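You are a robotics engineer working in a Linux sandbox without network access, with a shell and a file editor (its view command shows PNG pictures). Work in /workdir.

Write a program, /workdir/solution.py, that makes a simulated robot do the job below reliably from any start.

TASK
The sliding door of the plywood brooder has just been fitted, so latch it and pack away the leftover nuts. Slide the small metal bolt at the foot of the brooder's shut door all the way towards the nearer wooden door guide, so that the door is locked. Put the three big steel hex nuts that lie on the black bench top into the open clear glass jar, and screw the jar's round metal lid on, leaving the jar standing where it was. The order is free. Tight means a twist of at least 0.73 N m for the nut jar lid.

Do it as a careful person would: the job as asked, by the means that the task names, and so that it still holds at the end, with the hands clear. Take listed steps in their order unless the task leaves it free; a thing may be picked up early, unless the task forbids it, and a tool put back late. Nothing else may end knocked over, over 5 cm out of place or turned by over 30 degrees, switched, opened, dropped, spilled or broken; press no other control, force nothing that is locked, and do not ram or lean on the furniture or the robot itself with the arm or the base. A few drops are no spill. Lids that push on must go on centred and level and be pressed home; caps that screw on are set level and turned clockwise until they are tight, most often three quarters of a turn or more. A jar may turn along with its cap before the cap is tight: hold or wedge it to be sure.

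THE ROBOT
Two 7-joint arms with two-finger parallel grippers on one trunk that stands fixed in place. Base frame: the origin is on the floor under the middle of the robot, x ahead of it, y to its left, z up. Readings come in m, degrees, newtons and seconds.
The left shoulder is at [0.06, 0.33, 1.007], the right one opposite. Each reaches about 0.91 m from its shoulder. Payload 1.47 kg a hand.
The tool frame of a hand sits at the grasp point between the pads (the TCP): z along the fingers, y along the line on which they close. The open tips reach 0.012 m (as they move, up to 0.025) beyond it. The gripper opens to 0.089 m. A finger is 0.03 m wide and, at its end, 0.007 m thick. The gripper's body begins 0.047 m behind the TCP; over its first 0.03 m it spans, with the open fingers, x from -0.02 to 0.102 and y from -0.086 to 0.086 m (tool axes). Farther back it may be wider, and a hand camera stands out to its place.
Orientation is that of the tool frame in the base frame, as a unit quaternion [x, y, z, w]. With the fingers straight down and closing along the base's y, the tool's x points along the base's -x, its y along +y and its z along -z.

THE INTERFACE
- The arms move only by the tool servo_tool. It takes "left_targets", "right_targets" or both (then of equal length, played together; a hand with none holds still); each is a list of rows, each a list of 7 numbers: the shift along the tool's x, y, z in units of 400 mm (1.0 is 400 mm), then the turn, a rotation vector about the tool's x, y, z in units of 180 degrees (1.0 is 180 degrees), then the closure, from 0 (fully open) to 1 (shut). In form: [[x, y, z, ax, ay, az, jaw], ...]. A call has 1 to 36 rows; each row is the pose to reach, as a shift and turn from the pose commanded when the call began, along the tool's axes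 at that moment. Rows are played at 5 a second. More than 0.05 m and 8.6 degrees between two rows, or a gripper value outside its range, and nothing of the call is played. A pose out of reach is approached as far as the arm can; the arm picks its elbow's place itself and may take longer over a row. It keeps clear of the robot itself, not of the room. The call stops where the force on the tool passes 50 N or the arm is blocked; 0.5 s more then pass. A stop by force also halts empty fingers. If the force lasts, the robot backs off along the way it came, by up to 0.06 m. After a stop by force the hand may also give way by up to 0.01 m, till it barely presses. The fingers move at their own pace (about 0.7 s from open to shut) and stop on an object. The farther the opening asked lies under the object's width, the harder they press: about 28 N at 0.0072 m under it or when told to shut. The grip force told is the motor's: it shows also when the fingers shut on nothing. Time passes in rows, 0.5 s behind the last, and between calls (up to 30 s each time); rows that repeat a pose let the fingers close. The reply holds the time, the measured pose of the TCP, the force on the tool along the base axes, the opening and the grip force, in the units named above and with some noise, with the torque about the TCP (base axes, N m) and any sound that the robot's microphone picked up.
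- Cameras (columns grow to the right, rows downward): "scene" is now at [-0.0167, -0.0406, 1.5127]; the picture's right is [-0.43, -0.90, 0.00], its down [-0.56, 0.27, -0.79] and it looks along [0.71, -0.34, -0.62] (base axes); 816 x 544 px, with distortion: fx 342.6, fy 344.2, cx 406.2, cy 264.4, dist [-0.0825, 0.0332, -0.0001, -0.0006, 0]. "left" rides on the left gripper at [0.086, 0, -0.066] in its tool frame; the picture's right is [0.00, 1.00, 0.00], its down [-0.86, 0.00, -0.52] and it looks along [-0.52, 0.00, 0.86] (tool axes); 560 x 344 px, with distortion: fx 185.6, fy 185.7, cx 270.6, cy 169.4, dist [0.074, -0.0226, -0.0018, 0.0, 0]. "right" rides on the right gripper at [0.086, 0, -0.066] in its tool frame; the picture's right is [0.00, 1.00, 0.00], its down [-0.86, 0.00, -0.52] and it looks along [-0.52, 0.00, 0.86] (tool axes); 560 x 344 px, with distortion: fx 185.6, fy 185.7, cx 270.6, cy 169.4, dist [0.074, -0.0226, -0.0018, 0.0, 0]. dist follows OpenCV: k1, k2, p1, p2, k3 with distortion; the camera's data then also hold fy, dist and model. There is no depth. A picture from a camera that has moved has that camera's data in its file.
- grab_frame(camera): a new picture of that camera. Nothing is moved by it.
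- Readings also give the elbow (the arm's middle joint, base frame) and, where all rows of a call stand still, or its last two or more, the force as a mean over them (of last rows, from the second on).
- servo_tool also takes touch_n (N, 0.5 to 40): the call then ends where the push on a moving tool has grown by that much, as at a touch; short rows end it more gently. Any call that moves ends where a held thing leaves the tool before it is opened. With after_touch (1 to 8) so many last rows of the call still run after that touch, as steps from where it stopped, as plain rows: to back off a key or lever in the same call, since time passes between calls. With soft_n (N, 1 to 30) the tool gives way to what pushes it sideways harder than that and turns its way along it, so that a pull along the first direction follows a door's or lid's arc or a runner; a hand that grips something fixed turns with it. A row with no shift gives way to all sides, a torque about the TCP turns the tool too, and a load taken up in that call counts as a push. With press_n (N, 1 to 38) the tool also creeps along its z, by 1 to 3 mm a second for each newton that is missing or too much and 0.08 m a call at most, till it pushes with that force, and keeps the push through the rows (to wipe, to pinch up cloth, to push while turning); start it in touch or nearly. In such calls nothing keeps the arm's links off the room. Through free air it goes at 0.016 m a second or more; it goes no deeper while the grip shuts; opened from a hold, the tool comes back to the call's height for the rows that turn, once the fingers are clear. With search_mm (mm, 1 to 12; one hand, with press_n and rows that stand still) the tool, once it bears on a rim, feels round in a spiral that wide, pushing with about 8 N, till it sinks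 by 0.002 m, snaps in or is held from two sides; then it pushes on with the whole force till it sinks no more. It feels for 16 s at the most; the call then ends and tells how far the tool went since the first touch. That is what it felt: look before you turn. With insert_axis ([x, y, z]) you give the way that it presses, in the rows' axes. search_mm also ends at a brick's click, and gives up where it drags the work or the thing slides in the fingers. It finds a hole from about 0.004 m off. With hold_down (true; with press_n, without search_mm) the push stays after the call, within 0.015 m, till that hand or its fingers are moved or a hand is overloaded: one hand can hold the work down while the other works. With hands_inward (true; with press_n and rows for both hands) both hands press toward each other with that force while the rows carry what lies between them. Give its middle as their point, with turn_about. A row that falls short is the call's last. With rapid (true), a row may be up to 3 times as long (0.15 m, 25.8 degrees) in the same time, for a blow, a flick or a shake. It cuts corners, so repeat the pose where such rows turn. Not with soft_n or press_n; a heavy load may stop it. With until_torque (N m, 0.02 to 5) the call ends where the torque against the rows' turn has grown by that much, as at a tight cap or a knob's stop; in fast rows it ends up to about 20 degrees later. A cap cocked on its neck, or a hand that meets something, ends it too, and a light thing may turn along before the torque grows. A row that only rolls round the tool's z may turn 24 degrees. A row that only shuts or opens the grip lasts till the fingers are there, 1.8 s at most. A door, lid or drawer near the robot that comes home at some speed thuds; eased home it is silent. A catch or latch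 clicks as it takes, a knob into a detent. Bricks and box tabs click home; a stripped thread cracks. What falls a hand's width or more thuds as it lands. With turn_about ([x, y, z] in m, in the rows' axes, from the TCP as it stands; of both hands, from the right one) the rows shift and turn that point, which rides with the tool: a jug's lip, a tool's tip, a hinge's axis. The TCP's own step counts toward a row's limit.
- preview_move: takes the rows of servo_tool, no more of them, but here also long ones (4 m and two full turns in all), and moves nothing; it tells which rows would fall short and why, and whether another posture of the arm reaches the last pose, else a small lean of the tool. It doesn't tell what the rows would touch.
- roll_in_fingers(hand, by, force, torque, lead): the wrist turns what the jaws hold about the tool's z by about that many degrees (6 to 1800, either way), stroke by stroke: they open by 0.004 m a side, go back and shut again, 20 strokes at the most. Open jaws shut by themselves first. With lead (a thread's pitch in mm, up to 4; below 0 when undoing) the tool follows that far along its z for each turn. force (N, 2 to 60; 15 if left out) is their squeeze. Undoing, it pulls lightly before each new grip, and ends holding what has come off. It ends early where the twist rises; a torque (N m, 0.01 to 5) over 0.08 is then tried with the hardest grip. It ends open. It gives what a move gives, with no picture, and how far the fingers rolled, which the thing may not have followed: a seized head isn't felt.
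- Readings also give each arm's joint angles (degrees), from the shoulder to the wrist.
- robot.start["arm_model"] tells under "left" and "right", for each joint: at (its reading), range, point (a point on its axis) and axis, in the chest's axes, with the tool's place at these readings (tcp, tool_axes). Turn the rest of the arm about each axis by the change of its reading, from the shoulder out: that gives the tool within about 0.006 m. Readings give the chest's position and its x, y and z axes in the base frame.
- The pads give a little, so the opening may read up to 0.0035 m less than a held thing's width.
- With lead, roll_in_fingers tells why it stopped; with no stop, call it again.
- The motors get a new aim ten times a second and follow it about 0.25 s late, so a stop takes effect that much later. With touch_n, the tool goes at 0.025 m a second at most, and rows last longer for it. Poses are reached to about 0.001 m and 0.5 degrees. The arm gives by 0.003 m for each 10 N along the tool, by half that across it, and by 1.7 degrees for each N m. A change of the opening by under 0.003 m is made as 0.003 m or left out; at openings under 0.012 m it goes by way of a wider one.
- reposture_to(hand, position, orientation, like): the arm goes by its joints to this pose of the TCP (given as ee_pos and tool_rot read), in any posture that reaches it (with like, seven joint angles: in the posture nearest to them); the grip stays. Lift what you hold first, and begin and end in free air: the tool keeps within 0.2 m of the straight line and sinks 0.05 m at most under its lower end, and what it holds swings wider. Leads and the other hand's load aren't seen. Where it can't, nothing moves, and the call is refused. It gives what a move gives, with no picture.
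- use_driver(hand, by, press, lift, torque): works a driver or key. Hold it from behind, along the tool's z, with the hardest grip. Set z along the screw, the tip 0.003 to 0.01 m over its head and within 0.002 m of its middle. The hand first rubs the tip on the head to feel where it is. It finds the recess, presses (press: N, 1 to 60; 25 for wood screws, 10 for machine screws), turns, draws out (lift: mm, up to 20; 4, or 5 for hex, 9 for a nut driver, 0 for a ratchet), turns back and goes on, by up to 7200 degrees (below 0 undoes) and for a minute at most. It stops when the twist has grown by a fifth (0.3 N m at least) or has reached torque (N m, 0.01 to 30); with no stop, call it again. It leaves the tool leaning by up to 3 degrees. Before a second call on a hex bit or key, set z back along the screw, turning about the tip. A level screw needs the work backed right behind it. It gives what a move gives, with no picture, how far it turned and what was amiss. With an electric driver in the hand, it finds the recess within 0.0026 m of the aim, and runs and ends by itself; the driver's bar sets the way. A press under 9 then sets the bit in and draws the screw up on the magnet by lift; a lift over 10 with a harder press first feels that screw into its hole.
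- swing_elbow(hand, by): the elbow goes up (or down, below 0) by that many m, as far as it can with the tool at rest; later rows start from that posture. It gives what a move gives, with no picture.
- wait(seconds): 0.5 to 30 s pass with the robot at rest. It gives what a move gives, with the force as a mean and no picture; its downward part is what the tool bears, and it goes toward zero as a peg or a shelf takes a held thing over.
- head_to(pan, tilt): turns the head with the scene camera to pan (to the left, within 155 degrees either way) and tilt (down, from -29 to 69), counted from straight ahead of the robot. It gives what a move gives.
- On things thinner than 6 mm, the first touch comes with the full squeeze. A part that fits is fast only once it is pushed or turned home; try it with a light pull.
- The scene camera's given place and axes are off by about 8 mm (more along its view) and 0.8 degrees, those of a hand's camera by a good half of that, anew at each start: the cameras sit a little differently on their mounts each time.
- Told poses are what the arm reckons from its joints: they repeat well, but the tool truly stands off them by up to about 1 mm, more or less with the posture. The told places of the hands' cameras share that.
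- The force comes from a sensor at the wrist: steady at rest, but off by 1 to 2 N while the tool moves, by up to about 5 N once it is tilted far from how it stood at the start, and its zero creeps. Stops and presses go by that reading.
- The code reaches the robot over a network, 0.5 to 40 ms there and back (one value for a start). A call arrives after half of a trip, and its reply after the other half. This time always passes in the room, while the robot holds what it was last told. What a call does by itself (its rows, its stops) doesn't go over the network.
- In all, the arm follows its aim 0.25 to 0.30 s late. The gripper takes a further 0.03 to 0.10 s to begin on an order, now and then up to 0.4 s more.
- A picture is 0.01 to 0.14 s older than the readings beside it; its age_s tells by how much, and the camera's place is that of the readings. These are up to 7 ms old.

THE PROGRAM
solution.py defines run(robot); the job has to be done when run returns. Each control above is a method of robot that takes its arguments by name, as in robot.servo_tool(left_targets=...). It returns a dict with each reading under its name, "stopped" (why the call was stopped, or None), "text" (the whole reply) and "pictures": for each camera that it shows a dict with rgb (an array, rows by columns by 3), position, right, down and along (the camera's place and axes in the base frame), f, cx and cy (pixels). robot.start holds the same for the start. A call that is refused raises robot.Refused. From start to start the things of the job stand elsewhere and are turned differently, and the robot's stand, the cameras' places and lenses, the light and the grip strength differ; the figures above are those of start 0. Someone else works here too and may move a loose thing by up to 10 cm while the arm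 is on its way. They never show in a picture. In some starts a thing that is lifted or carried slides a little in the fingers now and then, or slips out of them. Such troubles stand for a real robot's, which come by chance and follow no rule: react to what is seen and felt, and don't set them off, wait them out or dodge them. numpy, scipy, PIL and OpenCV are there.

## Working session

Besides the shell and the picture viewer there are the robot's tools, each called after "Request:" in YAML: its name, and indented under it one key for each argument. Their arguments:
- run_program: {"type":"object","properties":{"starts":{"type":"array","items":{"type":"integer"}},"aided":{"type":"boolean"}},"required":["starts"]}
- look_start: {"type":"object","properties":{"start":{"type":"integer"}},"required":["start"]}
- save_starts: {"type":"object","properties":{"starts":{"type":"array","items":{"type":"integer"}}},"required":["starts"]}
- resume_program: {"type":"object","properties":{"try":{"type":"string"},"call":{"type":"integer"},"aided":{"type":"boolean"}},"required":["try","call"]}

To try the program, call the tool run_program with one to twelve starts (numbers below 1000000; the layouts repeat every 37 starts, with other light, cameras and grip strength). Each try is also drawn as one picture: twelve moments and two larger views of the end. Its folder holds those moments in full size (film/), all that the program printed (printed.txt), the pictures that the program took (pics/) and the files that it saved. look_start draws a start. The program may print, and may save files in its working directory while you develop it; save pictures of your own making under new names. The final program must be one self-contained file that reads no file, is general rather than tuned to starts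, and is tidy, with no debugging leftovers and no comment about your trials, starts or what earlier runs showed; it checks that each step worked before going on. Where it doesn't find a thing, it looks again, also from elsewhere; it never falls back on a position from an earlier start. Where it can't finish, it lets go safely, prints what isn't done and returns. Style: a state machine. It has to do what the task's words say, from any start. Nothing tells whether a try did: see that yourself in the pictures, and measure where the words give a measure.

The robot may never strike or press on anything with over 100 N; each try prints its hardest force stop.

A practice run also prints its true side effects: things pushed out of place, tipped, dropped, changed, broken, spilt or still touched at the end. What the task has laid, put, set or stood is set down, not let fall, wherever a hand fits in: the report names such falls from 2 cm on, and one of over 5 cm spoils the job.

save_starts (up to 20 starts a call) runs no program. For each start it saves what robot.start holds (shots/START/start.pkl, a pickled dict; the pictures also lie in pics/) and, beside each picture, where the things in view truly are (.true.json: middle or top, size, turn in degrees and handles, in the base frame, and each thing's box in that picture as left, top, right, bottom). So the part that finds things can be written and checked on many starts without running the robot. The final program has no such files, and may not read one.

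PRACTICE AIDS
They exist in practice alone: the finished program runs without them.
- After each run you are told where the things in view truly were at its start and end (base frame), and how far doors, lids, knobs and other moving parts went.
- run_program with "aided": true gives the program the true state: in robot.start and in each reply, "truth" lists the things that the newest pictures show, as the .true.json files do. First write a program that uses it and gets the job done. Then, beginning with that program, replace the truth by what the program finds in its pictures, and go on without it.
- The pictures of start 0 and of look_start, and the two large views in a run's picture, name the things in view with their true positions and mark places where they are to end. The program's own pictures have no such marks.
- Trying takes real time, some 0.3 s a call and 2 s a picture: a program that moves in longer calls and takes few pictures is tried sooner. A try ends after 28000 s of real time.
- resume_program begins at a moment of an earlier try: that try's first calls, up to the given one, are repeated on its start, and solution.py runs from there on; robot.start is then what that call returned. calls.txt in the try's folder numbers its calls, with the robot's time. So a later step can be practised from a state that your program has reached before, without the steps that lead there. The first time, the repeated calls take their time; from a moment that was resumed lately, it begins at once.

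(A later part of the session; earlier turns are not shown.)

```bash
cd /workdir && cat src/50_job.py
```

```text
# ---------------------------------------------------------------- the job

class State(Enum):
    SEARCH = auto()
    LOOK_ROUND = auto()
    MAKE_ROOM = auto()
    CALIBRATE = auto()
    SURVEY = auto()
    CHOOSE = auto()
    LATCH = auto()
    FETCH_NUT = auto()
    DROP_NUT = auto()
    FETCH_LID = auto()
    SEAT_LID = auto()
    HOLD_JAR = auto()
    SCREW_LID = auto()
    TIGHTEN_LID = auto()
    RELEASE_JAR = auto()
    RECOVER = auto()
    FINISH = auto()
    END = auto()


Stroke = namedtuple('Stroke', 'start angle')


class OutOfReach(Setback):
    """The arm has no clear way to do what was asked of it."""


class Job:
    """The state machine: each state is the method of its name, and returns the next state."""

    PATIENCE = 8        # setbacks allowed in any one state

    def __init__(self, robot):
        self.rig = Rig(robot)
        self.worker, self.helper = self.rig.arms
        self.rng = np.random.default_rng(0)
        self.setbacks = Counter()
        self.views = [self.rig.view_of(picture) for picture in robot.start['pictures'].values()]
        self.guess = self.frame = None                      # the brooder's frame
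        self.nuts, self.lid, self.jar = [], None, None      # the middles of their tops
        self.doubted = []       # places where a close look missed what the survey had found
        self.travel = 0.0       # of the bolt
        self.nuts_in_jar = 0
        self.capped = False
        self.stroke = None      # where the hand takes hold of the lid, and how far it can turn
        self.turned = 0.0       # how far the lid has been screwed on
        self.twist = 0.0        # the most that the lid has taken, N m
        self.surveyed = False   # whether nothing was handled since the last survey

    def run(self):
        state = State.SEARCH
        while state is not State.END:
            try:
                state = getattr(self, state.name.lower())()
            except Setback as setback:
                print(f'{state.name}: {setback}')
                state = self.after_setback(state, setback)
        undone = self.undone()
        print('Not done: ' + '; '.join(undone) + '.' if undone else
              f'Done: door latched, nuts in the jar, lid tightened to {self.twist:.2f} N m.')

    def after_setback(self, state, setback):
        self.setbacks[state] += 1
        if state is State.FINISH:
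            return State.END
        if self.setbacks[state] > self.PATIENCE:
            return State.FINISH
        if self.frame is None:
            return State.LOOK_ROUND
        if isinstance(setback, OutOfReach) and not self.worker.load:
            self.worker, self.helper = self.helper, self.worker
        return State.RECOVER

    def undone(self):
        checks = [(self.latched, 'the door is not latched'),
                  (self.nuts_in_jar >= NUT_COUNT and not self.nuts,
                   f'only {self.nuts_in_jar} nuts are known to be in the jar'),
                  (self.capped, 'the lid is not on the jar'),
                  (self.twist >= TIGHT, 'the lid is not tight')]
        return [complaint for done, complaint in checks if not done]

    @property
    def latched(self):
        return self.travel > BOLT_TRAVEL - 0.0025

    # ------------------------------------------------------------ getting about

    def planner(self, arm, opening=FULL_OPENING, without=None, other_arm=None):
        """A planner for an arm among the known things, leaving out the one at a given place."""
        things = [(nut, NUT_RADIUS + 0.003, nut[2]) for nut in self.nuts]
        things += [(top, LID_RADIUS + 0.004, top[2]) for top in (self.lid, self.jar) if top is not None]
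        things = [thing for thing in things if without is None or flat_distance(thing[0], without) > 0.01]
        if self.jar is None:
            things.append((self.frame.to_base(BENCH_MIDDLE), 0.2, BENCH_HEIGHT + JAR_HEIGHT + 0.007))
        if other_arm is None:
            other_arm = (self.helper if arm is self.worker else self.worker).balls()
        return Planner(Space(arm.chain, opening, self.frame, BENCH_HEIGHT, things, other_arm), self.rng)

    def start_on(self, arm, options, purpose, **surroundings):
        """Takes an arm to the beginning of the best of these paths, and returns that path."""
        plan = self.planner(arm, **surroundings).choose(arm.q, options)
        if plan is None:
            raise OutOfReach(f'the {arm.side} arm has no clear way to {purpose}')
        arm.begin(plan)
        return plan.poses

    def park(self, arm):
        self.start_on(arm, parking_options(arm, self.frame.to_base(BENCH_MIDDLE)), 'stand aside')

    def view_from(self, aim, distance, azimuth, leans):
        self.start_on(self.worker, viewpoints(self.frame, aim, distance, azimuth, leans), 'a viewpoint')
        return self.worker.look()

    def bench_views(self):
        """Three views of the bench from different sides, varied after setbacks."""
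        off = (0, 25, -25)[sum(self.setbacks.values()) % 3]
        return [self.view_from(BENCH_MIDDLE, distance, azimuth + off, leans)
                for distance, azimuth, leans in ((0.38, 125, (-15, -5, 5)), (0.3, 20, (-15, -5, -25)),
                                                 (0.33, -60, (-15, -25, -5)))]

    def door_view(self):
        return self.view_from([0.04, 0.0, 0.94], 0.27, 90, (20, 10, 30))

    # ------------------------------------------------------------ looking

    def on_bench(self, place):
        local = self.frame.to_local(place)[:2]
        return np.all((WORK_AREA[0] < local) & (local < WORK_AREA[1]))

    def find(self, views, response, least, height, near=None, reach=0.3):
        """The places on the bench where views show a thing whose top is at this height above it."""
        middle = self.frame.to_base(BENCH_MIDDLE) if near is None else near
        middle = np.append(middle[:2], BENCH_HEIGHT + height)
        return [place for place, _ in locate(views, response, least, middle, reach, self.on_bench)]

    def take_stock(self, views):
        """Notes where these views show the jar, the lid and the nuts."""
        lids = self.find(views, LID.response, LID.least, LID.height)
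        jars = [] if not lids else self.find(views, rim_response, RIM_LEAST, JAR_HEIGHT)
        capped = not lids
        if capped:
            lids = jars = self.find(views, LID.response, LID.least, CAPPED_HEIGHT)
        if not jars:
            raise Setback('the jar is not to be seen' if lids else 'the lid is not to be seen')
        self.lid, self.jar, self.capped = None if capped else lids[0], jars[0], capped
        nuts = self.find(views, NUT.response, NUT.least, NUT.height)
        self.nuts = [nut for nut in nuts if flat_distance(nut, self.jar) > JAR_RADIUS + 0.008][:NUT_COUNT]
        self.surveyed = True

    def confirm(self, view, name, response, least, top):
        """The exact place of a thing that ought to lie at top; a setback if it has gone."""
        found = self.find([view], response, least, top[2] - BENCH_HEIGHT, top, 0.012)
        if found and flat_distance(found[0], top) < 0.005:
            return found[0]
        if any(flat_distance(place, top) < 0.004 for place in self.doubted):
            return top
        self.doubted.append(top)
        raise Setback(f'the {name} is not seen where it was')

    def watch_jar(self, view):
        """Makes sure that the open jar has not been put in the hand's way."""
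        jars = self.find([view], rim_response, RIM_LEAST + 0.1, JAR_HEIGHT)
        if jars and flat_distance(jars[0], self.jar) > 0.008:
            raise Setback('the jar has been moved')

    # ------------------------------------------------------------ states: finding things

    def search(self):
        self.guess, sure = find_brooder(self.views)
        if not sure:
            raise Setback('the brooder is not clearly seen')
        self.frame = self.guess
        middle = self.frame.to_base(BENCH_MIDDLE)
        self.worker, self.helper = sorted(
            self.rig.arms, key=lambda arm: flat_distance(arm.chain.shoulder, middle))
        return State.MAKE_ROOM

    def look_round(self):
        """Takes new pictures with the hands high above all furniture, facing where the door may be."""
        for arm, other in (self.rig.arms, self.rig.arms[::-1]):
            arm.slide(arm.pose.at_height(max(arm.pose.p[2], CLEAR_HEIGHT)))
            if arm.pose.p[2] > CLEAR_HEIGHT - 0.055:
                space = Space(arm.chain, arm.opening, self.guess, BENCH_HEIGHT, [], other.balls())
                options = lookout_options(self.guess, self.rng)
                for plan in Planner(space, self.rng).direct(arm.q, options)[:1]:
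                    arm.slide(plan.poses[0])
        x, y, _ = self.guess.to_base(BENCH_MIDDLE)
        pan = np.arctan2(y, x) / DEG + (0, 0, 0, 50, -50, 100, -100)[self.setbacks[State.SEARCH] % 7]
        self.rig.call('head_to', pan=float(np.clip(pan, -120, 120)), tilt=42.0)
        self.views = self.views[-3:] + [self.rig.look(camera) for camera in ('scene', *SIDES)]
        return State.SEARCH

    def make_room(self):
        self.park(self.helper)
        return State.CALIBRATE if self.worker.mount_error is None else State.SURVEY

    def calibrate(self):
        views = [self.door_view()] + self.bench_views()
        mount_error = calibrate(views, self.frame)
        self.frame = refine_brooder(views, self.frame)
        self.worker.mount_error = mount_error
        self.take_stock(views[1:])
        return State.CHOOSE

    def survey(self):
        self.take_stock(self.bench_views())
        return State.CHOOSE

    def choose(self):
        if not self.latched:
            return State.LATCH
        if self.nuts and not self.capped:
            return State.FETCH_NUT
        if not self.surveyed:
            return State.SURVEY
        if not self.capped:
            if self.nuts_in_jar < NUT_COUNT and self.setbacks[State.CHOOSE] < 3:
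                raise Setback('a nut is missing')
            return State.FETCH_LID
        return State.HOLD_JAR if self.twist < TIGHT else State.FINISH

    # ------------------------------------------------------------ states: the bolt

    def latch(self):
        arm, along = self.worker, -self.frame.R[:, 0]
        arm.grip(0.0)
        _, ready, home, away = self.start_on(arm, latch_options(self.frame, self.travel), 'the bolt',
                                             opening=0.0)
        if not self.capped:
            self.watch_jar(arm.look())
        if arm.feel(ready, 5):
            raise Setback('the fingers met something beside the knob')
        self.push_home(home, along)
        arm.move(arm.pose.shifted(-0.005 * along), away, step=0.02)
        arm.grip(FULL_OPENING)
        travel = bolt_travel([self.view_from(KNOB_OPEN, 0.2, 90, (15, 5, 25, 35))], self.frame)
        if travel is None:
            raise Setback('the knob is not to be seen')
        self.travel = travel
        if not self.latched:
            raise Setback(f'the bolt has gone only {travel * 1000:.0f} mm')
        return State.CHOOSE

    def push_home(self, home, along):
        """Pushes the knob, harder each time, until it is at its stop and goes no farther."""
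        arm = self.worker
        for force in BOLT_FORCES:
            before = arm.pose.p
            goal = home.shifted((0.006 + GIVE * force) * along)
            if not arm.feel(goal, force, step=0.002):
                arm.slide(arm.pose.shifted(arm.pose.p - goal.p))        # takes the load off
            if (arm.pose.p - home.p) @ along > -0.002 and (arm.pose.p - before) @ along < 0.0006:
                break

    # ------------------------------------------------------------ states: carrying

    def fetch(self, part, top):
        """Takes up the part that lies at top, and lifts it to the height for carrying."""
        arm = self.worker
        arm.grip(part.opening)
        above, grasp, *_ = self.start_on(arm, carry_options(part, top, self.jar), f'the {part.name}',
                                         opening=part.opening, without=top)
        view = arm.look()
        self.watch_jar(view)
        seen = self.confirm(view, part.name, part.response, part.least, top)
        grasp = grasp.shifted(seen - top)
        self.surveyed = False
        arm.move(grasp.shifted(0.1 * UP))
        if arm.feel(grasp, 5) and arm.pose.p[2] > grasp.p[2] + 0.003:
            raise Setback(f'the hand met something on its way down to the {part.name}')
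        arm.grip(2 * part.radius - 0.012)
        if not arm.holds(2 * part.radius):
            raise Setback(f'the fingers did not get hold of the {part.name}')
        arm.load = Load(part, seen, arm.pose)
        arm.move(arm.load.over(seen, CARRY_LIFT), step=0.02)
        self.check_load()

    def check_load(self):
        part = self.worker.load.part
        if not self.worker.holds(2 * part.radius):
            raise Setback(f'the {part.name} has slipped out of the fingers')

    def bring_to_jar(self):
        """Carries the load over the jar, following the jar if it has been moved."""
        arm, misses = self.worker, 0
        for _ in range(6):
            _, above, _ = self.start_on(arm, delivery_options(arm.load, self.jar, misses), 'the jar',
                                        opening=arm.opening)
            self.check_load()
            jars = self.find([arm.look()], rim_response, RIM_LEAST, JAR_HEIGHT, self.jar, 0.15)
            misses = 0 if jars else misses + 1
            if jars:
                shift, self.jar = jars[0] - self.jar, jars[0]
                if np.linalg.norm(shift) < 0.005:
                    arm.move(above.shifted(shift), step=0.02)
                    return above.shifted(shift)
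        raise Setback('the jar is not to be seen near its place')

    def fetch_nut(self):
        self.fetch(NUT, self.nuts[0])
        del self.nuts[0]
        return State.DROP_NUT

    def drop_nut(self):
        arm = self.worker
        above = self.bring_to_jar()
        mouth = above.at_height(arm.load.grasp.p[2] + NUT.rise)
        if arm.feel(mouth, 3) and arm.pose.p[2] > mouth.p[2] + 0.006:
            raise Setback('the hand met something over the jar')
        self.check_load()
        arm.grip(2 * NUT_RADIUS + 0.008)
        arm.load = None
        self.nuts_in_jar += 1
        arm.move(above, step=0.02)
        return State.CHOOSE

    def fetch_lid(self):
        self.fetch(LID, self.lid)
        self.lid = None
        return State.SEAT_LID

    def seat_lid(self):
        arm = self.worker
        above = self.bring_to_jar()
        seat = above.at_height(arm.load.grasp.p[2] + LID.rise)
        arm.move(seat.shifted(0.013 * UP), step=0.015, within=0.0007)
        touched = arm.feel(seat.shifted(-0.006 * UP), 4, step=0.002)
        self.check_load()
        if not touched or arm.pose.p[2] > seat.p[2] + 0.003:
            raise Setback('the lid did not sink onto the neck')
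        arm.grip(FULL_OPENING)
        arm.load = None
        arm.move(above, step=0.015)
        return State.SURVEY

    # ------------------------------------------------------------ states: screwing

    def hold_jar(self):
        arm, top = self.helper, self.jar

        def leaves_room(plan):
            centres, radii, _ = arm.chain.balls(plan.end[None], 2 * JAR_RADIUS)
            planner = self.planner(self.worker, without=top, other_arm=(centres[0], radii))
            strokes = stroke_options(top)
            return bool(planner.direct(self.worker.q, strokes) or planner.postured(self.worker.q, strokes))

        self.view_from(self.frame.to_local(top), 0.3, 0, (0, -10, 10))
        arm.grip(FULL_OPENING)
        plan = self.planner(arm).choose(arm.q, hold_options(top), leaves_room)
        if plan is None:
            raise OutOfReach(f'the {arm.side} arm has no clear way to hold the jar')
        arm.begin(plan)
        _, near, hold = plan.poses
        self.confirm(self.worker.look(), 'jar', LID.response, LID.least, top)
        arm.move(near, step=0.02)
        seen = self.confirm(self.worker.look(), 'jar', LID.response, LID.least, top)
        self.surveyed = False
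        if arm.feel(hold.shifted(seen - top), 4):
            raise Setback('the holding hand met something')
        arm.grip(2 * JAR_RADIUS + 0.003)
        arm.grip(2 * JAR_RADIUS - 0.015)
        if not arm.holds(2 * JAR_RADIUS):
            raise Setback('the holding hand did not get hold of the jar')
        across = arm.pose.R[:, 1]
        self.jar = seen + (arm.pose.p - seen) @ across * across       # the jaws have centred it
        return State.SCREW_LID

    def screw_lid(self):
        arm, top = self.worker, self.jar
        _, start, _, end = self.start_on(arm, stroke_options(top), 'turn the lid', without=top)
        self.stroke = Stroke(start, start.offset(end)[1])
        if arm.feel(start, 5):
            raise Setback('the hand met something on its way down to the lid')
        for _ in range(round(540 * DEG / self.stroke.angle)):
            self.take_new_hold()
            begin = arm.pose
            arc = [begin.swung(top, -angle).shifted(-(0.001 + LEAD * angle) * UP)
                   for angle in np.arange(0, self.stroke.angle + DEG, 4 * DEG)]
            seated = arm.play(arc, until_torque=SEATED)
            self.turned += begin.offset(arm.pose)[1]
            if seated:
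                return State.TIGHTEN_LID
        raise Setback('the lid turns without coming to its seat')

    def take_new_hold(self):
        """Grips the lid at the beginning of a stroke; returns the twist that the free hand reads."""
        arm = self.worker
        arm.grip(FULL_OPENING)
        arm.move(self.stroke.start.shifted(-min(0.003, LEAD * self.turned) * UP))
        zero = arm.twist_about(self.jar)
        arm.grip(2 * LID_RADIUS - 0.015)
        if not (arm.holds(2 * LID_RADIUS) and self.helper.holds(2 * JAR_RADIUS)):
            raise Setback('the hands do not have hold of the lid and the jar')
        return zero

    def tighten_lid(self):
        """Twists slowly while measuring; where the fingers slip first, brisk twists carry further."""
        arm = self.worker
        zero = self.take_new_hold()
        for _ in range(20):
            arm.play([arm.pose.swung(self.jar, -1.5 * DEG)] * 3)
            self.twist = max(self.twist, arm.twist_about(self.jar) - zero)
            if self.twist >= TIGHT_AIM:
                return State.RELEASE_JAR
        for _ in range(3):
            zero = self.take_new_hold()
            arm.play([arm.pose.swung(self.jar, -angle * DEG) for angle in (24, 48, 48)], rapid=True)
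            self.twist = max(self.twist, arm.twist_about(self.jar) - zero)
        if self.twist < TIGHT:
            raise Setback(f'the fingers slip at a twist of {self.twist:.2f} N m')
        return State.RELEASE_JAR

    def release_jar(self):
        self.let_go()
        self.park(self.helper)
        return State.SURVEY

    # ------------------------------------------------------------ states: getting clear

    def let_go(self):
        """Sets down what is carried, opens both hands and draws them back to a safe height."""
        for arm in sorted(self.rig.arms, key=lambda arm: arm.pose.R[2, 2]):
            if arm.load and arm.holds(2 * arm.load.part.radius):
                self.put_back(arm)
            arm.load = None
            if arm.pose.p[2] < SAFE_HEIGHT - 0.005:
                if arm.reading('gripper_force') > 8 and arm.opening > 0.005:
                    arm.grip(arm.opening + 0.018)
                level = abs(arm.pose.R[2, 2]) < 0.5
                near_door = self.frame is not None and self.frame.to_local(arm.pose.p)[1] < 0.06
                back = arm.pose.shifted(-(0.085 if level else 0.04 if near_door else 0) * arm.pose.R[:, 2])
                arm.slide(back, back.at_height(max(back.p[2], SAFE_HEIGHT)), step=0.015)
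            arm.grip(FULL_OPENING)

    def put_back(self, arm):
        load = arm.load
        arm.move(arm.pose.at_height(max(arm.pose.p[2], load.grasp.p[2] + CARRY_LIFT)))
        options = [Option(0, [load.over(load.place, CARRY_LIFT), load.grasp])]
        self.start_on(arm, options, f'put the {load.part.name} back', opening=arm.opening,
                      without=load.place)
        arm.feel(load.grasp.shifted(-0.002 * UP), 4)

    def recover(self):
        self.let_go()
        return State.MAKE_ROOM

    def finish(self):
        self.let_go()
        return State.END


def run(robot):
    Job(robot).run()
```

```bash
cd /workdir && cat src/30_planner.py src/40_arm.py src/45_paths.py
```

```text
# ---------------------------------------------------------------- planning

def hand_balls(opening):
    """Balls that cover a hand, in its tool frame: centres, radii and the room each needs."""
    y, tip = opening / 2, tip_reach(opening)
    balls = [(0.088, 0, -0.073, 0.024, 0.004), (0.06, 0, -0.1, 0.014, 0.004)]
    for s in (-1, 1):
        balls += [(x, s * (y + 0.004), tip - z, 0.004, 0.0)
                  for x in (-0.011, 0.011) for z in (0.004, 0.016, 0.028)]
        balls += [(0, s * (y + 0.011), tip - 0.046, 0.012, 0.002),
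                  (0, s * (y + 0.026), tip - 0.061, 0.013, 0.003),
                  (0, s * (y + 0.028), tip - 0.086, 0.015, 0.003)]
        balls += [(0, s * 0.018, z, 0.039, 0.004) for z in (-0.087, -0.12)]
        balls += [(x, s * 0.03, -0.064, 0.016, 0.002) for x in (-0.016, 0.016)]
    balls = np.array(balls)
    return balls[:, :3], balls[:, 3], balls[:, 4]


class Chain:
    """The kinematics of one arm, for many postures at once."""

    LEVER = 0.25        # weighs angles against distances

    def __init__(self, start, side):
        model = start['arm_model'][side]
        chest = Pose(np.array(start['chest position']), np.array(start['chest axes']).T)
        self.read_at = np.radians(model['at'])
        self.axes = unit(np.array(model['axis']) @ chest.R.T)
        self.points = chest.to_base(model['point'])
        tool_axes = Rotation.from_matrix(chest.R @ np.array(model['tool_axes']).T).as_matrix()
        self.tool = Pose(chest.to_base(model['tcp']), tool_axes)
        self.low, self.high = np.radians(model['range']).T
        self.shoulder = self.points[1]

    def forward(self, q):
        """The TCPs, the tool axes, and a point and an axis for each joint."""
        spin, shift = np.tile(np.eye(3), (len(q), 1, 1)), np.zeros((len(q), 3))
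        points, axes = [], []
        for j in range(7):
            points.append(spin @ self.points[j] + shift)
            axes.append(spin @ self.axes[j])
            spin = spin @ turn(self.axes[j], q[:, j] - self.read_at[j])
            shift = points[j] - spin @ self.points[j]
        return (spin @ self.tool.p + shift, spin @ self.tool.R,
                np.stack(points, 1), np.stack(axes, 1))

    def pose(self, q):
        p, R, _, _ = self.forward(q[None])
        return Pose(p[0], R[0])

    def jacobian(self, q):
        p, R, points, axes = self.forward(q)
        rows = np.concatenate([np.cross(axes, p[:, None] - points), self.LEVER * axes], 2)
        return p, R, rows.transpose(0, 2, 1)

    def solve(self, p, R, q, rounds, margin=0.0):
        """Least-motion inverse kinematics, as the arm's own servo does it."""
        for left in range(rounds, -1, -1):
            now_p, now_R, jac = self.jacobian(q)
            error = np.hstack([p - now_p, self.LEVER * rotvec(R @ now_R.transpose(0, 2, 1))])
            miss = np.linalg.norm(error, axis=1)
            if not left or miss.max() < 3e-4:
                return q, miss < 1.5e-3
            back = jac.transpose(0, 2, 1)
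            step = (back @ np.linalg.solve(jac @ back + 2e-4 * np.eye(6), error[..., None]))[..., 0]
            step *= np.minimum(1, 0.4 / (np.abs(step).max(1, keepdims=True) + 1e-9))
            q = np.clip(q + step, self.low + margin, self.high - margin)

    def ease(self, q):
        """How far postures are from the joints' ends and from a singular stretch; 1 is ample."""
        to_end = np.minimum(q - self.low, self.high - q).min(1)
        weakest = np.linalg.svd(self.jacobian(q)[2], compute_uv=False)[:, -1]
        return np.minimum((to_end - 6 * DEG) / (20 * DEG), (weakest - 0.02) / 0.04)

    def balls(self, q, opening):
        """Balls that cover the arm from the shoulder out: centres, radii, the room each needs."""
        p, R, points, axes = self.forward(q)
        shoulder, upper, elbow, wrist, flange = (points[:, j] for j in (1, 2, 3, 4, 6))
        fore = axes[:, 4] * np.sign(np.sum(axes[:, 4] * (wrist - elbow), 1))[:, None]
        links = [(shoulder + s * 0.08 * axes[:, 1], 0.07) for s in (-1, 1)]
        links += [(0.6 * shoulder + 0.4 * upper, 0.075), (0.3 * shoulder + 0.7 * upper, 0.065)]
        links += [(elbow + s * 0.06 * axes[:, 3], 0.06) for s in (-1, 1)]
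        links += [(wrist - d * fore, 0.057) for d in (0.27, 0.2, 0.13)]
        links += [(wrist - d * fore + s * w * axes[:, 5], 0.05)
                  for d, w in ((0.07, 0.035), (0.0, 0.045)) for s in (-1, 1)]
        links += [(flange - d * R[:, :, 2], r) for d, r in ((0.1, 0.05), (0.05, 0.046), (0, 0.043))]
        centres, radii, room = hand_balls(opening)
        return (np.concatenate([np.stack([c for c, _ in links], 1),
                                p[:, None] + centres @ R.transpose(0, 2, 1)], 1),
                np.concatenate([[r for _, r in links], radii]),
                np.concatenate([np.full(len(links), 0.012), room]))


class Space:
    """What one arm has to keep clear of: the brooder, the bench, the robot and upright things."""

    UPPER_ARM, WRIST = 4, 9     # the counts of an arm's balls before its elbow and its wrist

    def __init__(self, chain, opening, frame, bench, things, other_arm):
        self.chain, self.opening, self.frame, self.bench = chain, opening, frame, bench
        self.other_arm = other_arm
        robot = [(-0.08, 0.0, 0.06, 1.42), (-0.06, 0.0, 0.11, 1.62)]
        self.posts = np.array(robot + [(p[0], p[1], radius, top) for p, radius, top in things])
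        self.post_feet = np.where(np.arange(len(self.posts)) == 1, 1.42, 0.0)

    def gaps(self, q):
        """For each posture the least spare room of all balls, and of those above the fingers."""
        centres, radii, room = self.chain.balls(q, self.opening)
        over = np.abs(self.frame.to_local(centres)[:, :, None] - SOLIDS.reshape(-1, 3, 2).mean(2))
        over -= np.diff(SOLIDS.reshape(-1, 3, 2))[..., 0] / 2
        gap = (np.linalg.norm(np.maximum(over, 0), axis=3) + np.minimum(over.max(3), 0)).min(2)
        gap = np.minimum(gap, centres[..., 2] - self.bench)
        out = np.linalg.norm(centres[:, :, None, :2] - self.posts[:, :2], axis=3) - self.posts[:, 2]
        above = np.maximum(centres[..., 2:] - self.posts[:, 3], self.post_feet - centres[..., 2:])
        to_post = np.hypot(np.maximum(out, 0), np.maximum(above, 0))
        gap = np.minimum(gap, (to_post + np.minimum(np.maximum(out, above), 0)).min(2))
        if self.other_arm is not None:
            others, sizes = self.other_arm
            squares = (centres ** 2).sum(2)[..., None] - 2 * centres @ others.T + (others ** 2).sum(1)
            gap = np.minimum(gap, (np.sqrt(np.abs(squares)) - sizes).min(2))
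        own = np.linalg.norm(centres[:, self.WRIST:, None] - centres[:, None, :self.UPPER_ARM], axis=3)
        own = (own - radii[:self.UPPER_ARM]).min(2)
        gap[:, self.WRIST:] = np.minimum(gap[:, self.WRIST:], own)
        gap -= radii + room
        return gap.min(1), gap[:, room > 0].min(1)


Option = namedtuple('Option', 'cost poses')
Plan = namedtuple('Plan', 'cost poses route end')


class Planner:
    """Picks one of several tool paths, and a posture in which the arm can follow it."""

    def __init__(self, space, rng):
        self.space, self.chain, self.rng = space, space.chain, rng

    def trace(self, q, paths, tolerance=0.0):
        """Runs postures along tool paths: those that get through, their end and their strain."""
        alive, strain = np.arange(len(q)), np.zeros(len(q))
        for leg in range(len(paths[0])):
            if not len(alive):
                break
            from_p, from_R, _, _ = self.chain.forward(q)
            shift = np.array([paths[i][leg].p for i in alive]) - from_p
            spin = rotvec(from_R.transpose(0, 2, 1) @ np.array([paths[i][leg].R for i in alive]))
            size = max(np.linalg.norm(shift, axis=1).max() / 0.025,
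                       np.linalg.norm(spin, axis=1).max() / (10 * DEG))
            steps = int(size) + 1
            for step in range(1, steps + 1):
                share = step / steps
                R = from_R @ Rotation.from_rotvec(share * spin).as_matrix()
                q, good = self.chain.solve(from_p + share * shift, R, q, 4)
                least, body = self.space.gaps(q)
                ease = self.chain.ease(q)
                good &= np.linalg.norm(spin, axis=1) < 172 * DEG
                excused = leg == 0 and step < steps and step <= 3
                good &= (least > (tolerance if excused else 0)) & (excused | (ease > 0))
                strain = np.maximum(strain, 2 * (1 - np.clip(body / 0.03, 0, 1)) ** 2
                                    + 2 * (1 - np.clip(ease, 0, 1)) ** 2)
                alive, q, strain, from_p, from_R, shift, spin = (
                    a[good] for a in (alive, q, strain, from_p, from_R, shift, spin))
                if not len(alive):
                    break
        return alive, q, strain

    def direct(self, q, options):
        """The plans that need straight tool moves only, the best first."""
        tolerance = min(0.0, self.space.gaps(q[None])[0][0]) - 0.002
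        alive, ends, strain = self.trace(np.tile(q, (len(options), 1)),
                                         [o.poses for o in options], tolerance)
        plans = [Plan(options[i].cost + s + 0.15 * np.linalg.norm(end - q), options[i].poses, [], end)
                 for i, end, s in zip(alive, ends, strain)]
        return sorted(plans, key=lambda plan: plan.cost)

    def postured(self, q, options, seeds=700):
        """The plans that begin in a posture of their own, the best first, not yet routed."""
        picks = np.arange(max(seeds, len(options))) % len(options)
        guesses = 0.85 * self.rng.uniform(self.chain.low, self.chain.high, (len(picks), 7))
        near = self.rng.random(len(picks)) < 0.4
        guesses[near] = q + 0.3 * guesses[near]
        firsts, good = self.chain.solve(np.array([options[i].poses[0].p for i in picks]),
                                        np.array([options[i].poses[0].R for i in picks]),
                                        guesses, 30, 15 * DEG)
        picks, firsts = picks[good], firsts[good]
        if not len(picks):
            return []
        alive, ends, strain = self.trace(firsts, [options[i].poses for i in picks])
        plans = [Plan(options[picks[i]].cost + s + 0.8 + 0.15 * np.linalg.norm(firsts[i] - q),
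                      options[picks[i]].poses, [firsts[i]], end)
                 for i, end, s in zip(alive, ends, strain)]
        return sorted(plans, key=lambda plan: plan.cost)

    def choose(self, q, options, acceptable=None):
        """The best plan that the arm can get to from posture q, or None."""
        plans = self.direct(q, options)[:3]
        if acceptable or not plans or plans[0].cost > min(o.cost for o in options) + 1.2:
            plans = sorted(plans + self.postured(q, options)[:12], key=lambda plan: plan.cost)
        for plan in plans:
            if acceptable is None or acceptable(plan):
                route = self.route(q, plan.route[0]) if plan.route else []
                if route is not None:
                    return plan._replace(route=route)
        return None

    def route(self, start, goal):
        """Postures that lead from start to goal by straight joint moves, or None."""
        end_gaps, end_heights = self.space.gaps(np.array([start, goal]))[0], self.heights(start, goal)

        def free(a, b):
            count = int(np.abs(b - a).max() / (4 * DEG)) + 2
            q = np.linspace(a, b, count)
            need = np.full(count, 0.025)
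            for end, gap in zip((start, goal), end_gaps):
                need = np.minimum(need, gap - 0.002 + 0.03 * np.linalg.norm(q - end, axis=1))
            lowest = min(end_heights.min(), self.space.bench + JAR_HEIGHT + 0.07) - 0.02
            return np.all(self.space.gaps(q)[0] > need) and self.heights(*q).min() > lowest

        if free(start, goal):
            return [goal]
        trees = [[[start]], [[goal]]]
        low, high = self.chain.low + 10 * DEG, self.chain.high - 10 * DEG
        for attempt in range(600):
            own, other = trees[attempt % 2], trees[1 - attempt % 2]
            aim = start + self.rng.random() * (goal - start)
            aim = np.clip(aim + self.rng.normal(0, 0.35 + attempt / 400, 7), low, high)
            branch = min(own, key=lambda b: np.linalg.norm(b[-1] - aim))
            aim = branch[-1] + (aim - branch[-1]) * min(1, 1.2 / np.linalg.norm(aim - branch[-1]))
            if not free(branch[-1], aim):
                continue
            own.append(branch + [aim])
            meeting = min(other, key=lambda b: np.linalg.norm(b[-1] - aim))
            if free(aim, meeting[-1]):
                path = (own[-1] + meeting[::-1])[::-1 if attempt % 2 else 1]
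                route, at = [], 0
                while at < len(path) - 1:
                    at = next((k for k in range(len(path) - 1, at + 1, -1) if free(path[at], path[k])),
                              at + 1)
                    route.append(path[at])
                return route
        return None

    def heights(self, *postures):
        return self.chain.forward(np.array(postures))[0][:, 2]


# ---------------------------------------------------------------- moving

class Rig:
    """The robot's controls, its cameras and its latest readings."""

    def __init__(self, robot):
        self.robot, self.readings = robot, dict(robot.start)
        self.arms = [Arm(self, side) for side in SIDES]

    def call(self, control, **arguments):
        try:
            reply = getattr(self.robot, control)(**arguments)
        except self.robot.Refused as refusal:
            raise Setback(f'{control} was refused: {refusal}') from refusal
        self.readings.update(reply)
        return reply

    def view_of(self, picture, mount_error=None):
        centres, radii = zip(*(arm.balls() for arm in self.arms))
        return View(picture, (np.concatenate(centres), np.concatenate(radii)), mount_error)

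    def look(self, camera, mount_error=None):
        return self.view_of(self.call('grab_frame', camera=camera)['pictures'][camera], mount_error)


class Arm:
    """One arm with its gripper and its camera."""

    def __init__(self, rig, side):
        self.rig, self.side = rig, side
        self.chain = Chain(rig.readings, side)
        self.closure = float(np.clip(1 - self.opening / FULL_OPENING, 0, 1))
        self.mount_error = None
        self.load = None

    def reading(self, name):
        return np.array(self.rig.readings[f'{self.side}_{name}'], float)

    @property
    def pose(self):
        return Pose(self.reading('ee_pos'), Rotation.from_quat(self.reading('tool_rot')).as_matrix())

    @property
    def q(self):
        return np.radians(self.reading('joint angles'))

    @property
    def opening(self):
        return float(self.reading('opening'))

    def balls(self):
        """The centres and the radii of balls that cover the arm and what it carries."""
        centres, radii, _ = self.chain.balls(self.q[None], self.opening)
        drift = self.pose.p - self.chain.pose(self.q).p
        carried = self.load.outline(self.pose) if self.load else np.zeros((0, 3))
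        return np.vstack([centres[0] + drift, carried]), np.append(radii, [0.007] * len(carried))

    def holds(self, width):
        """Whether the jaws are squeezing something of about this width."""
        return abs(self.opening - width) < 0.0055 and self.reading('gripper_force') > 8

    def twist_about(self, axis):
        """The torque on the hand about the upright through a point, anticlockwise from above."""
        return float((self.reading('torque') + np.cross(self.pose.p - axis, self.reading('force')))[2])

    def play(self, poses, **options):
        """Runs the tool through close-set poses; tells why it was stopped, or None."""
        for first in range(0, len(poses), 36):
            now = self.pose
            rows = [[*(now.to_local(pose.p) / 0.4), *(rotvec(now.R.T @ pose.R) / np.pi), self.closure]
                    for pose in poses[first:first + 36]]
            rows = {f'{self.side}_targets': np.array(rows).tolist()}
            stopped = self.rig.call('servo_tool', **rows, **options)['stopped']
            if stopped:
                return stopped
        return None

    def slide(self, *goals, step=0.03, settle=1, **options):
        """Moves the tool in straight lines; tells why it was stopped, or None."""
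        poses, at = [], self.pose
        for goal in goals:
            distance, angle = at.offset(goal)
            count = int(max(distance / step, angle / (7.5 * DEG))) + 1
            poses += [at.towards(goal, k / count) for k in range(1, count + 1)]
            at = goal
        return self.play(poses + [at] * settle, **options)

    def move(self, *goals, step=0.03, within=0.002):
        """Moves the tool in straight lines through free air, and makes sure that it arrives."""
        for _ in range(3):
            stopped = self.slide(*goals, step=step)
            if stopped:
                raise Setback(f'the {self.side} hand was {stopped}')
            distance, angle = self.pose.offset(goals[-1])
            if distance < within and angle < 1.5 * DEG:
                return
            if distance > 0.02:
                break
            goals = goals[-1:]
        if distance > 0.004 or angle > 3 * DEG:
            raise Setback(f'the {self.side} hand fell short by {distance:.3f} m')

    def feel(self, goal, force, step=0.004):
        """Moves gently towards a pose; tells whether the tool met something on the way."""
        return bool(self.slide(goal, step=step, touch_n=force))

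    def grip(self, opening):
        self.closure = float(np.clip(1 - opening / FULL_OPENING, 0, 1))
        self.play([self.pose] * 4)

    def begin(self, plan):
        """Takes the arm to the first pose of a plan."""
        for q in plan.route:
            self.reposture(self.q, q)
        self.move(plan.poses[0])

    def reposture(self, start, goal):
        """Goes by the joints, in legs short enough to stay near the way that was checked."""
        legs = int(np.abs(goal - start).max() / (75 * DEG)) + 1
        for q in np.linspace(start, goal, legs + 1)[1:]:
            pose = self.chain.pose(q)
            reply = self.rig.call('reposture_to', hand=self.side, position=pose.p.tolist(),
                                  orientation=Rotation.from_matrix(pose.R).as_quat().tolist(),
                                  like=np.degrees(q).tolist())
            if reply['stopped'] or np.abs(self.q - q).max() > 20 * DEG:
                raise Setback(f'the {self.side} arm did not reach the posture asked')

    def look(self):
        return self.rig.look(self.side, self.mount_error)


# ---------------------------------------------------------------- the tool's paths

Part = namedtuple('Part', 'name radius height response least opening rise')
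NUT = Part('nut', NUT_RADIUS, NUT_HEIGHT, nut_response, 0.3, 0.047, JAR_HEIGHT + 0.001)
LID = Part('lid', LID_RADIUS, LID_HEIGHT, lid_response, 0.45, FULL_OPENING, JAR_HEIGHT - LID_OVERLAP)
CARRY_LIFT = JAR_HEIGHT + 0.045


class Load(namedtuple('Load', 'part place grasp')):
    """A part in the hand: where the middle of its top lay, and the pose that took it up."""

    def outline(self, tool):
        points = grid_of(np.zeros(3), self.part.radius, 0.005).reshape(-1, 3)
        points = points[flat_distance(points, 0) < self.part.radius - 0.005] - self.part.height / 2 * UP
        return tool.to_base(self.grasp.to_local(self.place + points))

    def over(self, place, rise, swing=0.0):
        """The tool's pose with the part level over a place, so much higher than it lay."""
        shift = np.append((place - self.place)[:2], rise)
        return self.grasp.swung(self.place, swing).shifted(shift)


def grasp_pose(part, top, azimuth, lean):
    """The pose that takes a round part by its sides, the finger tips just above its foot."""
    R, tip = hand_axes(azimuth, lean), tip_reach(2 * part.radius)
    corner = np.sign(lean) * PAD_HALF_WIDTH
    touch = R @ [corner * min(0.7, abs(lean) / (40 * DEG)), 0, tip - 0.005]
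    return Pose(top - touch, R).at_height(top[2] - part.height + 0.0025 - (R @ [corner, 0, tip])[2])


def hand_choices(leans):
    """Azimuths and leans of a hand that works from above, with what each costs."""
    return [(azimuth * DEG, lean * DEG, abs(lean) / 20)
            for azimuth, lean in product(range(0, 360, 15), leans)]


def carry_options(part, top, jar):
    """Over a part, down to it, up again, over the jar and down to its mouth."""
    options = []
    for azimuth, lean, cost in hand_choices((0, -12, 12, -24, 24, -36)):
        load = Load(part, top, grasp_pose(part, top, azimuth, lean))
        above = load.over(top, CARRY_LIFT)
        options.append(Option(cost, [above, load.grasp, above, load.over(jar, CARRY_LIFT),
                                     load.over(jar, part.rise + 0.004)]))
    return options


def delivery_options(load, jar, misses):
    """To where the camera sees the jar's mouth past the load, then over it and down to it."""
    options = []
    for swing, back in product(range(-180, 180, 15), (0.07, 0.035) if misses else (0,)):
        above, down = (load.over(jar, rise, swing * DEG) for rise in (CARRY_LIFT, load.part.rise + 0.004))
        camera, line = above.to_base(HAND_CAMERA) + (0.02 + 0.03 * misses) * UP, above.R @ [-0.2, 0, 1]
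        seen = camera + line * (jar[2] - camera[2]) / line[2] + back * heading(above.azimuth)
        sight = above.shifted(jar - seen + (0.02 + 0.03 * misses) * UP)
        options.append(Option(abs(abs(swing) - 45 * max(0, misses - 1)) / 30 - 10 * back,
                              [sight, above, down]))
    return options


def lookout_options(frame, rng):
    """Poses high in front of where the door may be, in no fixed order."""
    return [Option(rng.random() + abs(off) / 45 + 3 * abs(x - 0.05),
                   [Pose(frame.to_base([x, y, CLEAR_HEIGHT]),
                         frame.R @ hand_axes((90 + off) * DEG, 15 * DEG))])
            for x, y, off in product((-0.15, 0.05), (0.2, 0.3, 0.4), range(-90, 91, 30))]


def viewpoints(frame, aim, distance, azimuth, leans):
    """Poses from which a hand's camera sees a point of the brooder's frame, from about this side."""
    options = []
    for off, (rank, lean), stretch in product((0, -15, 15, -30, 30, -50, 50, -75, 75),
                                              enumerate(leans), (1.0, 0.88, 1.15, 1.35)):
        R = frame.R @ hand_axes((azimuth + off) * DEG, lean * DEG)
        camera = frame.to_base(aim) - stretch * distance * R @ SIGHT_LINE
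        options.append(Option(abs(off) / 70 + 0.1 * rank + 3 * abs(stretch - 1),
                              [Pose(camera - R @ HAND_CAMERA, R)]))
    return options


def latch_options(frame, travel):
    """The shut fingers, leaning off the door, go down beside the knob and push it along."""
    along = -frame.R[:, 0]
    half = np.array([PAD_HALF_WIDTH, FINGER_THICKNESS, 0])
    options = []
    for (azimuth, cost), tilt in product(((90, 0), (0, 0.5), (180, 0.5), (270, 1)), (27, 20, 34, 42)):
        R = frame.R @ turn([1, 0, 0], -tilt * DEG) @ hand_axes(azimuth * DEG)
        ahead, doorward = along @ R, np.cross(R[:, 2], frame.R[:, 0]) @ R
        touch = half * ahead + (half - 0.006) * doorward * [1, 1, 0] + (tip_reach(0) - 0.005) * UP
        at_open_knob = Pose(frame.to_base(KNOB_OPEN) - KNOB_RADIUS * along - R @ touch, R)
        ready = at_open_knob.shifted((travel - 0.008) * along)
        home = at_open_knob.shifted(BOLT_TRAVEL * along)
        back = -0.13 * R[:, 2]
        options.append(Option(cost + abs(tilt - 27) / 30,
                              [ready.shifted(back), ready, home, home.shifted(back)]))
    return options


def hold_options(jar):
    """A nearly level hand comes down beside the jar and slides round its belly."""
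    options = []
    for azimuth, pitch in product(range(0, 360, 10), (4, 12, 22)):
        R = hand_axes((azimuth + 180) * DEG, (pitch - 90) * DEG)
        hold = Pose(jar, R).at_height(BENCH_HEIGHT + 0.052).shifted(-0.002 * R[:, 2])
        near = hold.shifted(-0.085 * R[:, 2])
        options.append(Option(pitch / 25, [near.shifted(0.1 * UP - 0.02 * R[:, 2]), near, hold]))
    return options


def stroke_options(top):
    """Over the lid on the jar, down to it and clockwise round with it."""
    options = []
    for (azimuth, lean, cost), stroke in product(hand_choices((0, -15, 15, -28)), (90, 50)):
        start = grasp_pose(LID, top, azimuth, lean).shifted(-0.001 * UP)
        arc = [start.swung(top, -share * stroke * DEG) for share in (0.5, 1)]
        options.append(Option(1.5 * cost + (90 - stroke) / 35, [start.shifted(0.06 * UP), start, *arc]))
    return options


def parking_options(arm, bench_middle):
    """Poses high up on the arm's own side, away from the work."""
    options = []
    out = np.sign(arm.chain.shoulder[1])
    for x, y, off in product((0.15, 0.25, 0.32), (0.2, 0.3, 0.4, 0.5), (0, -45, 45, -90, 90, 180)):
        pose = Pose(np.array([x, out * y, 1.2]), hand_axes(arm.pose.azimuth + off * DEG))
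        near = max(0.0, 0.55 - flat_distance(pose.p, bench_middle))
        options.append(Option(8 * near + abs(off) / 200 + arm.pose.offset(pose)[0], [pose]))
    return options
```

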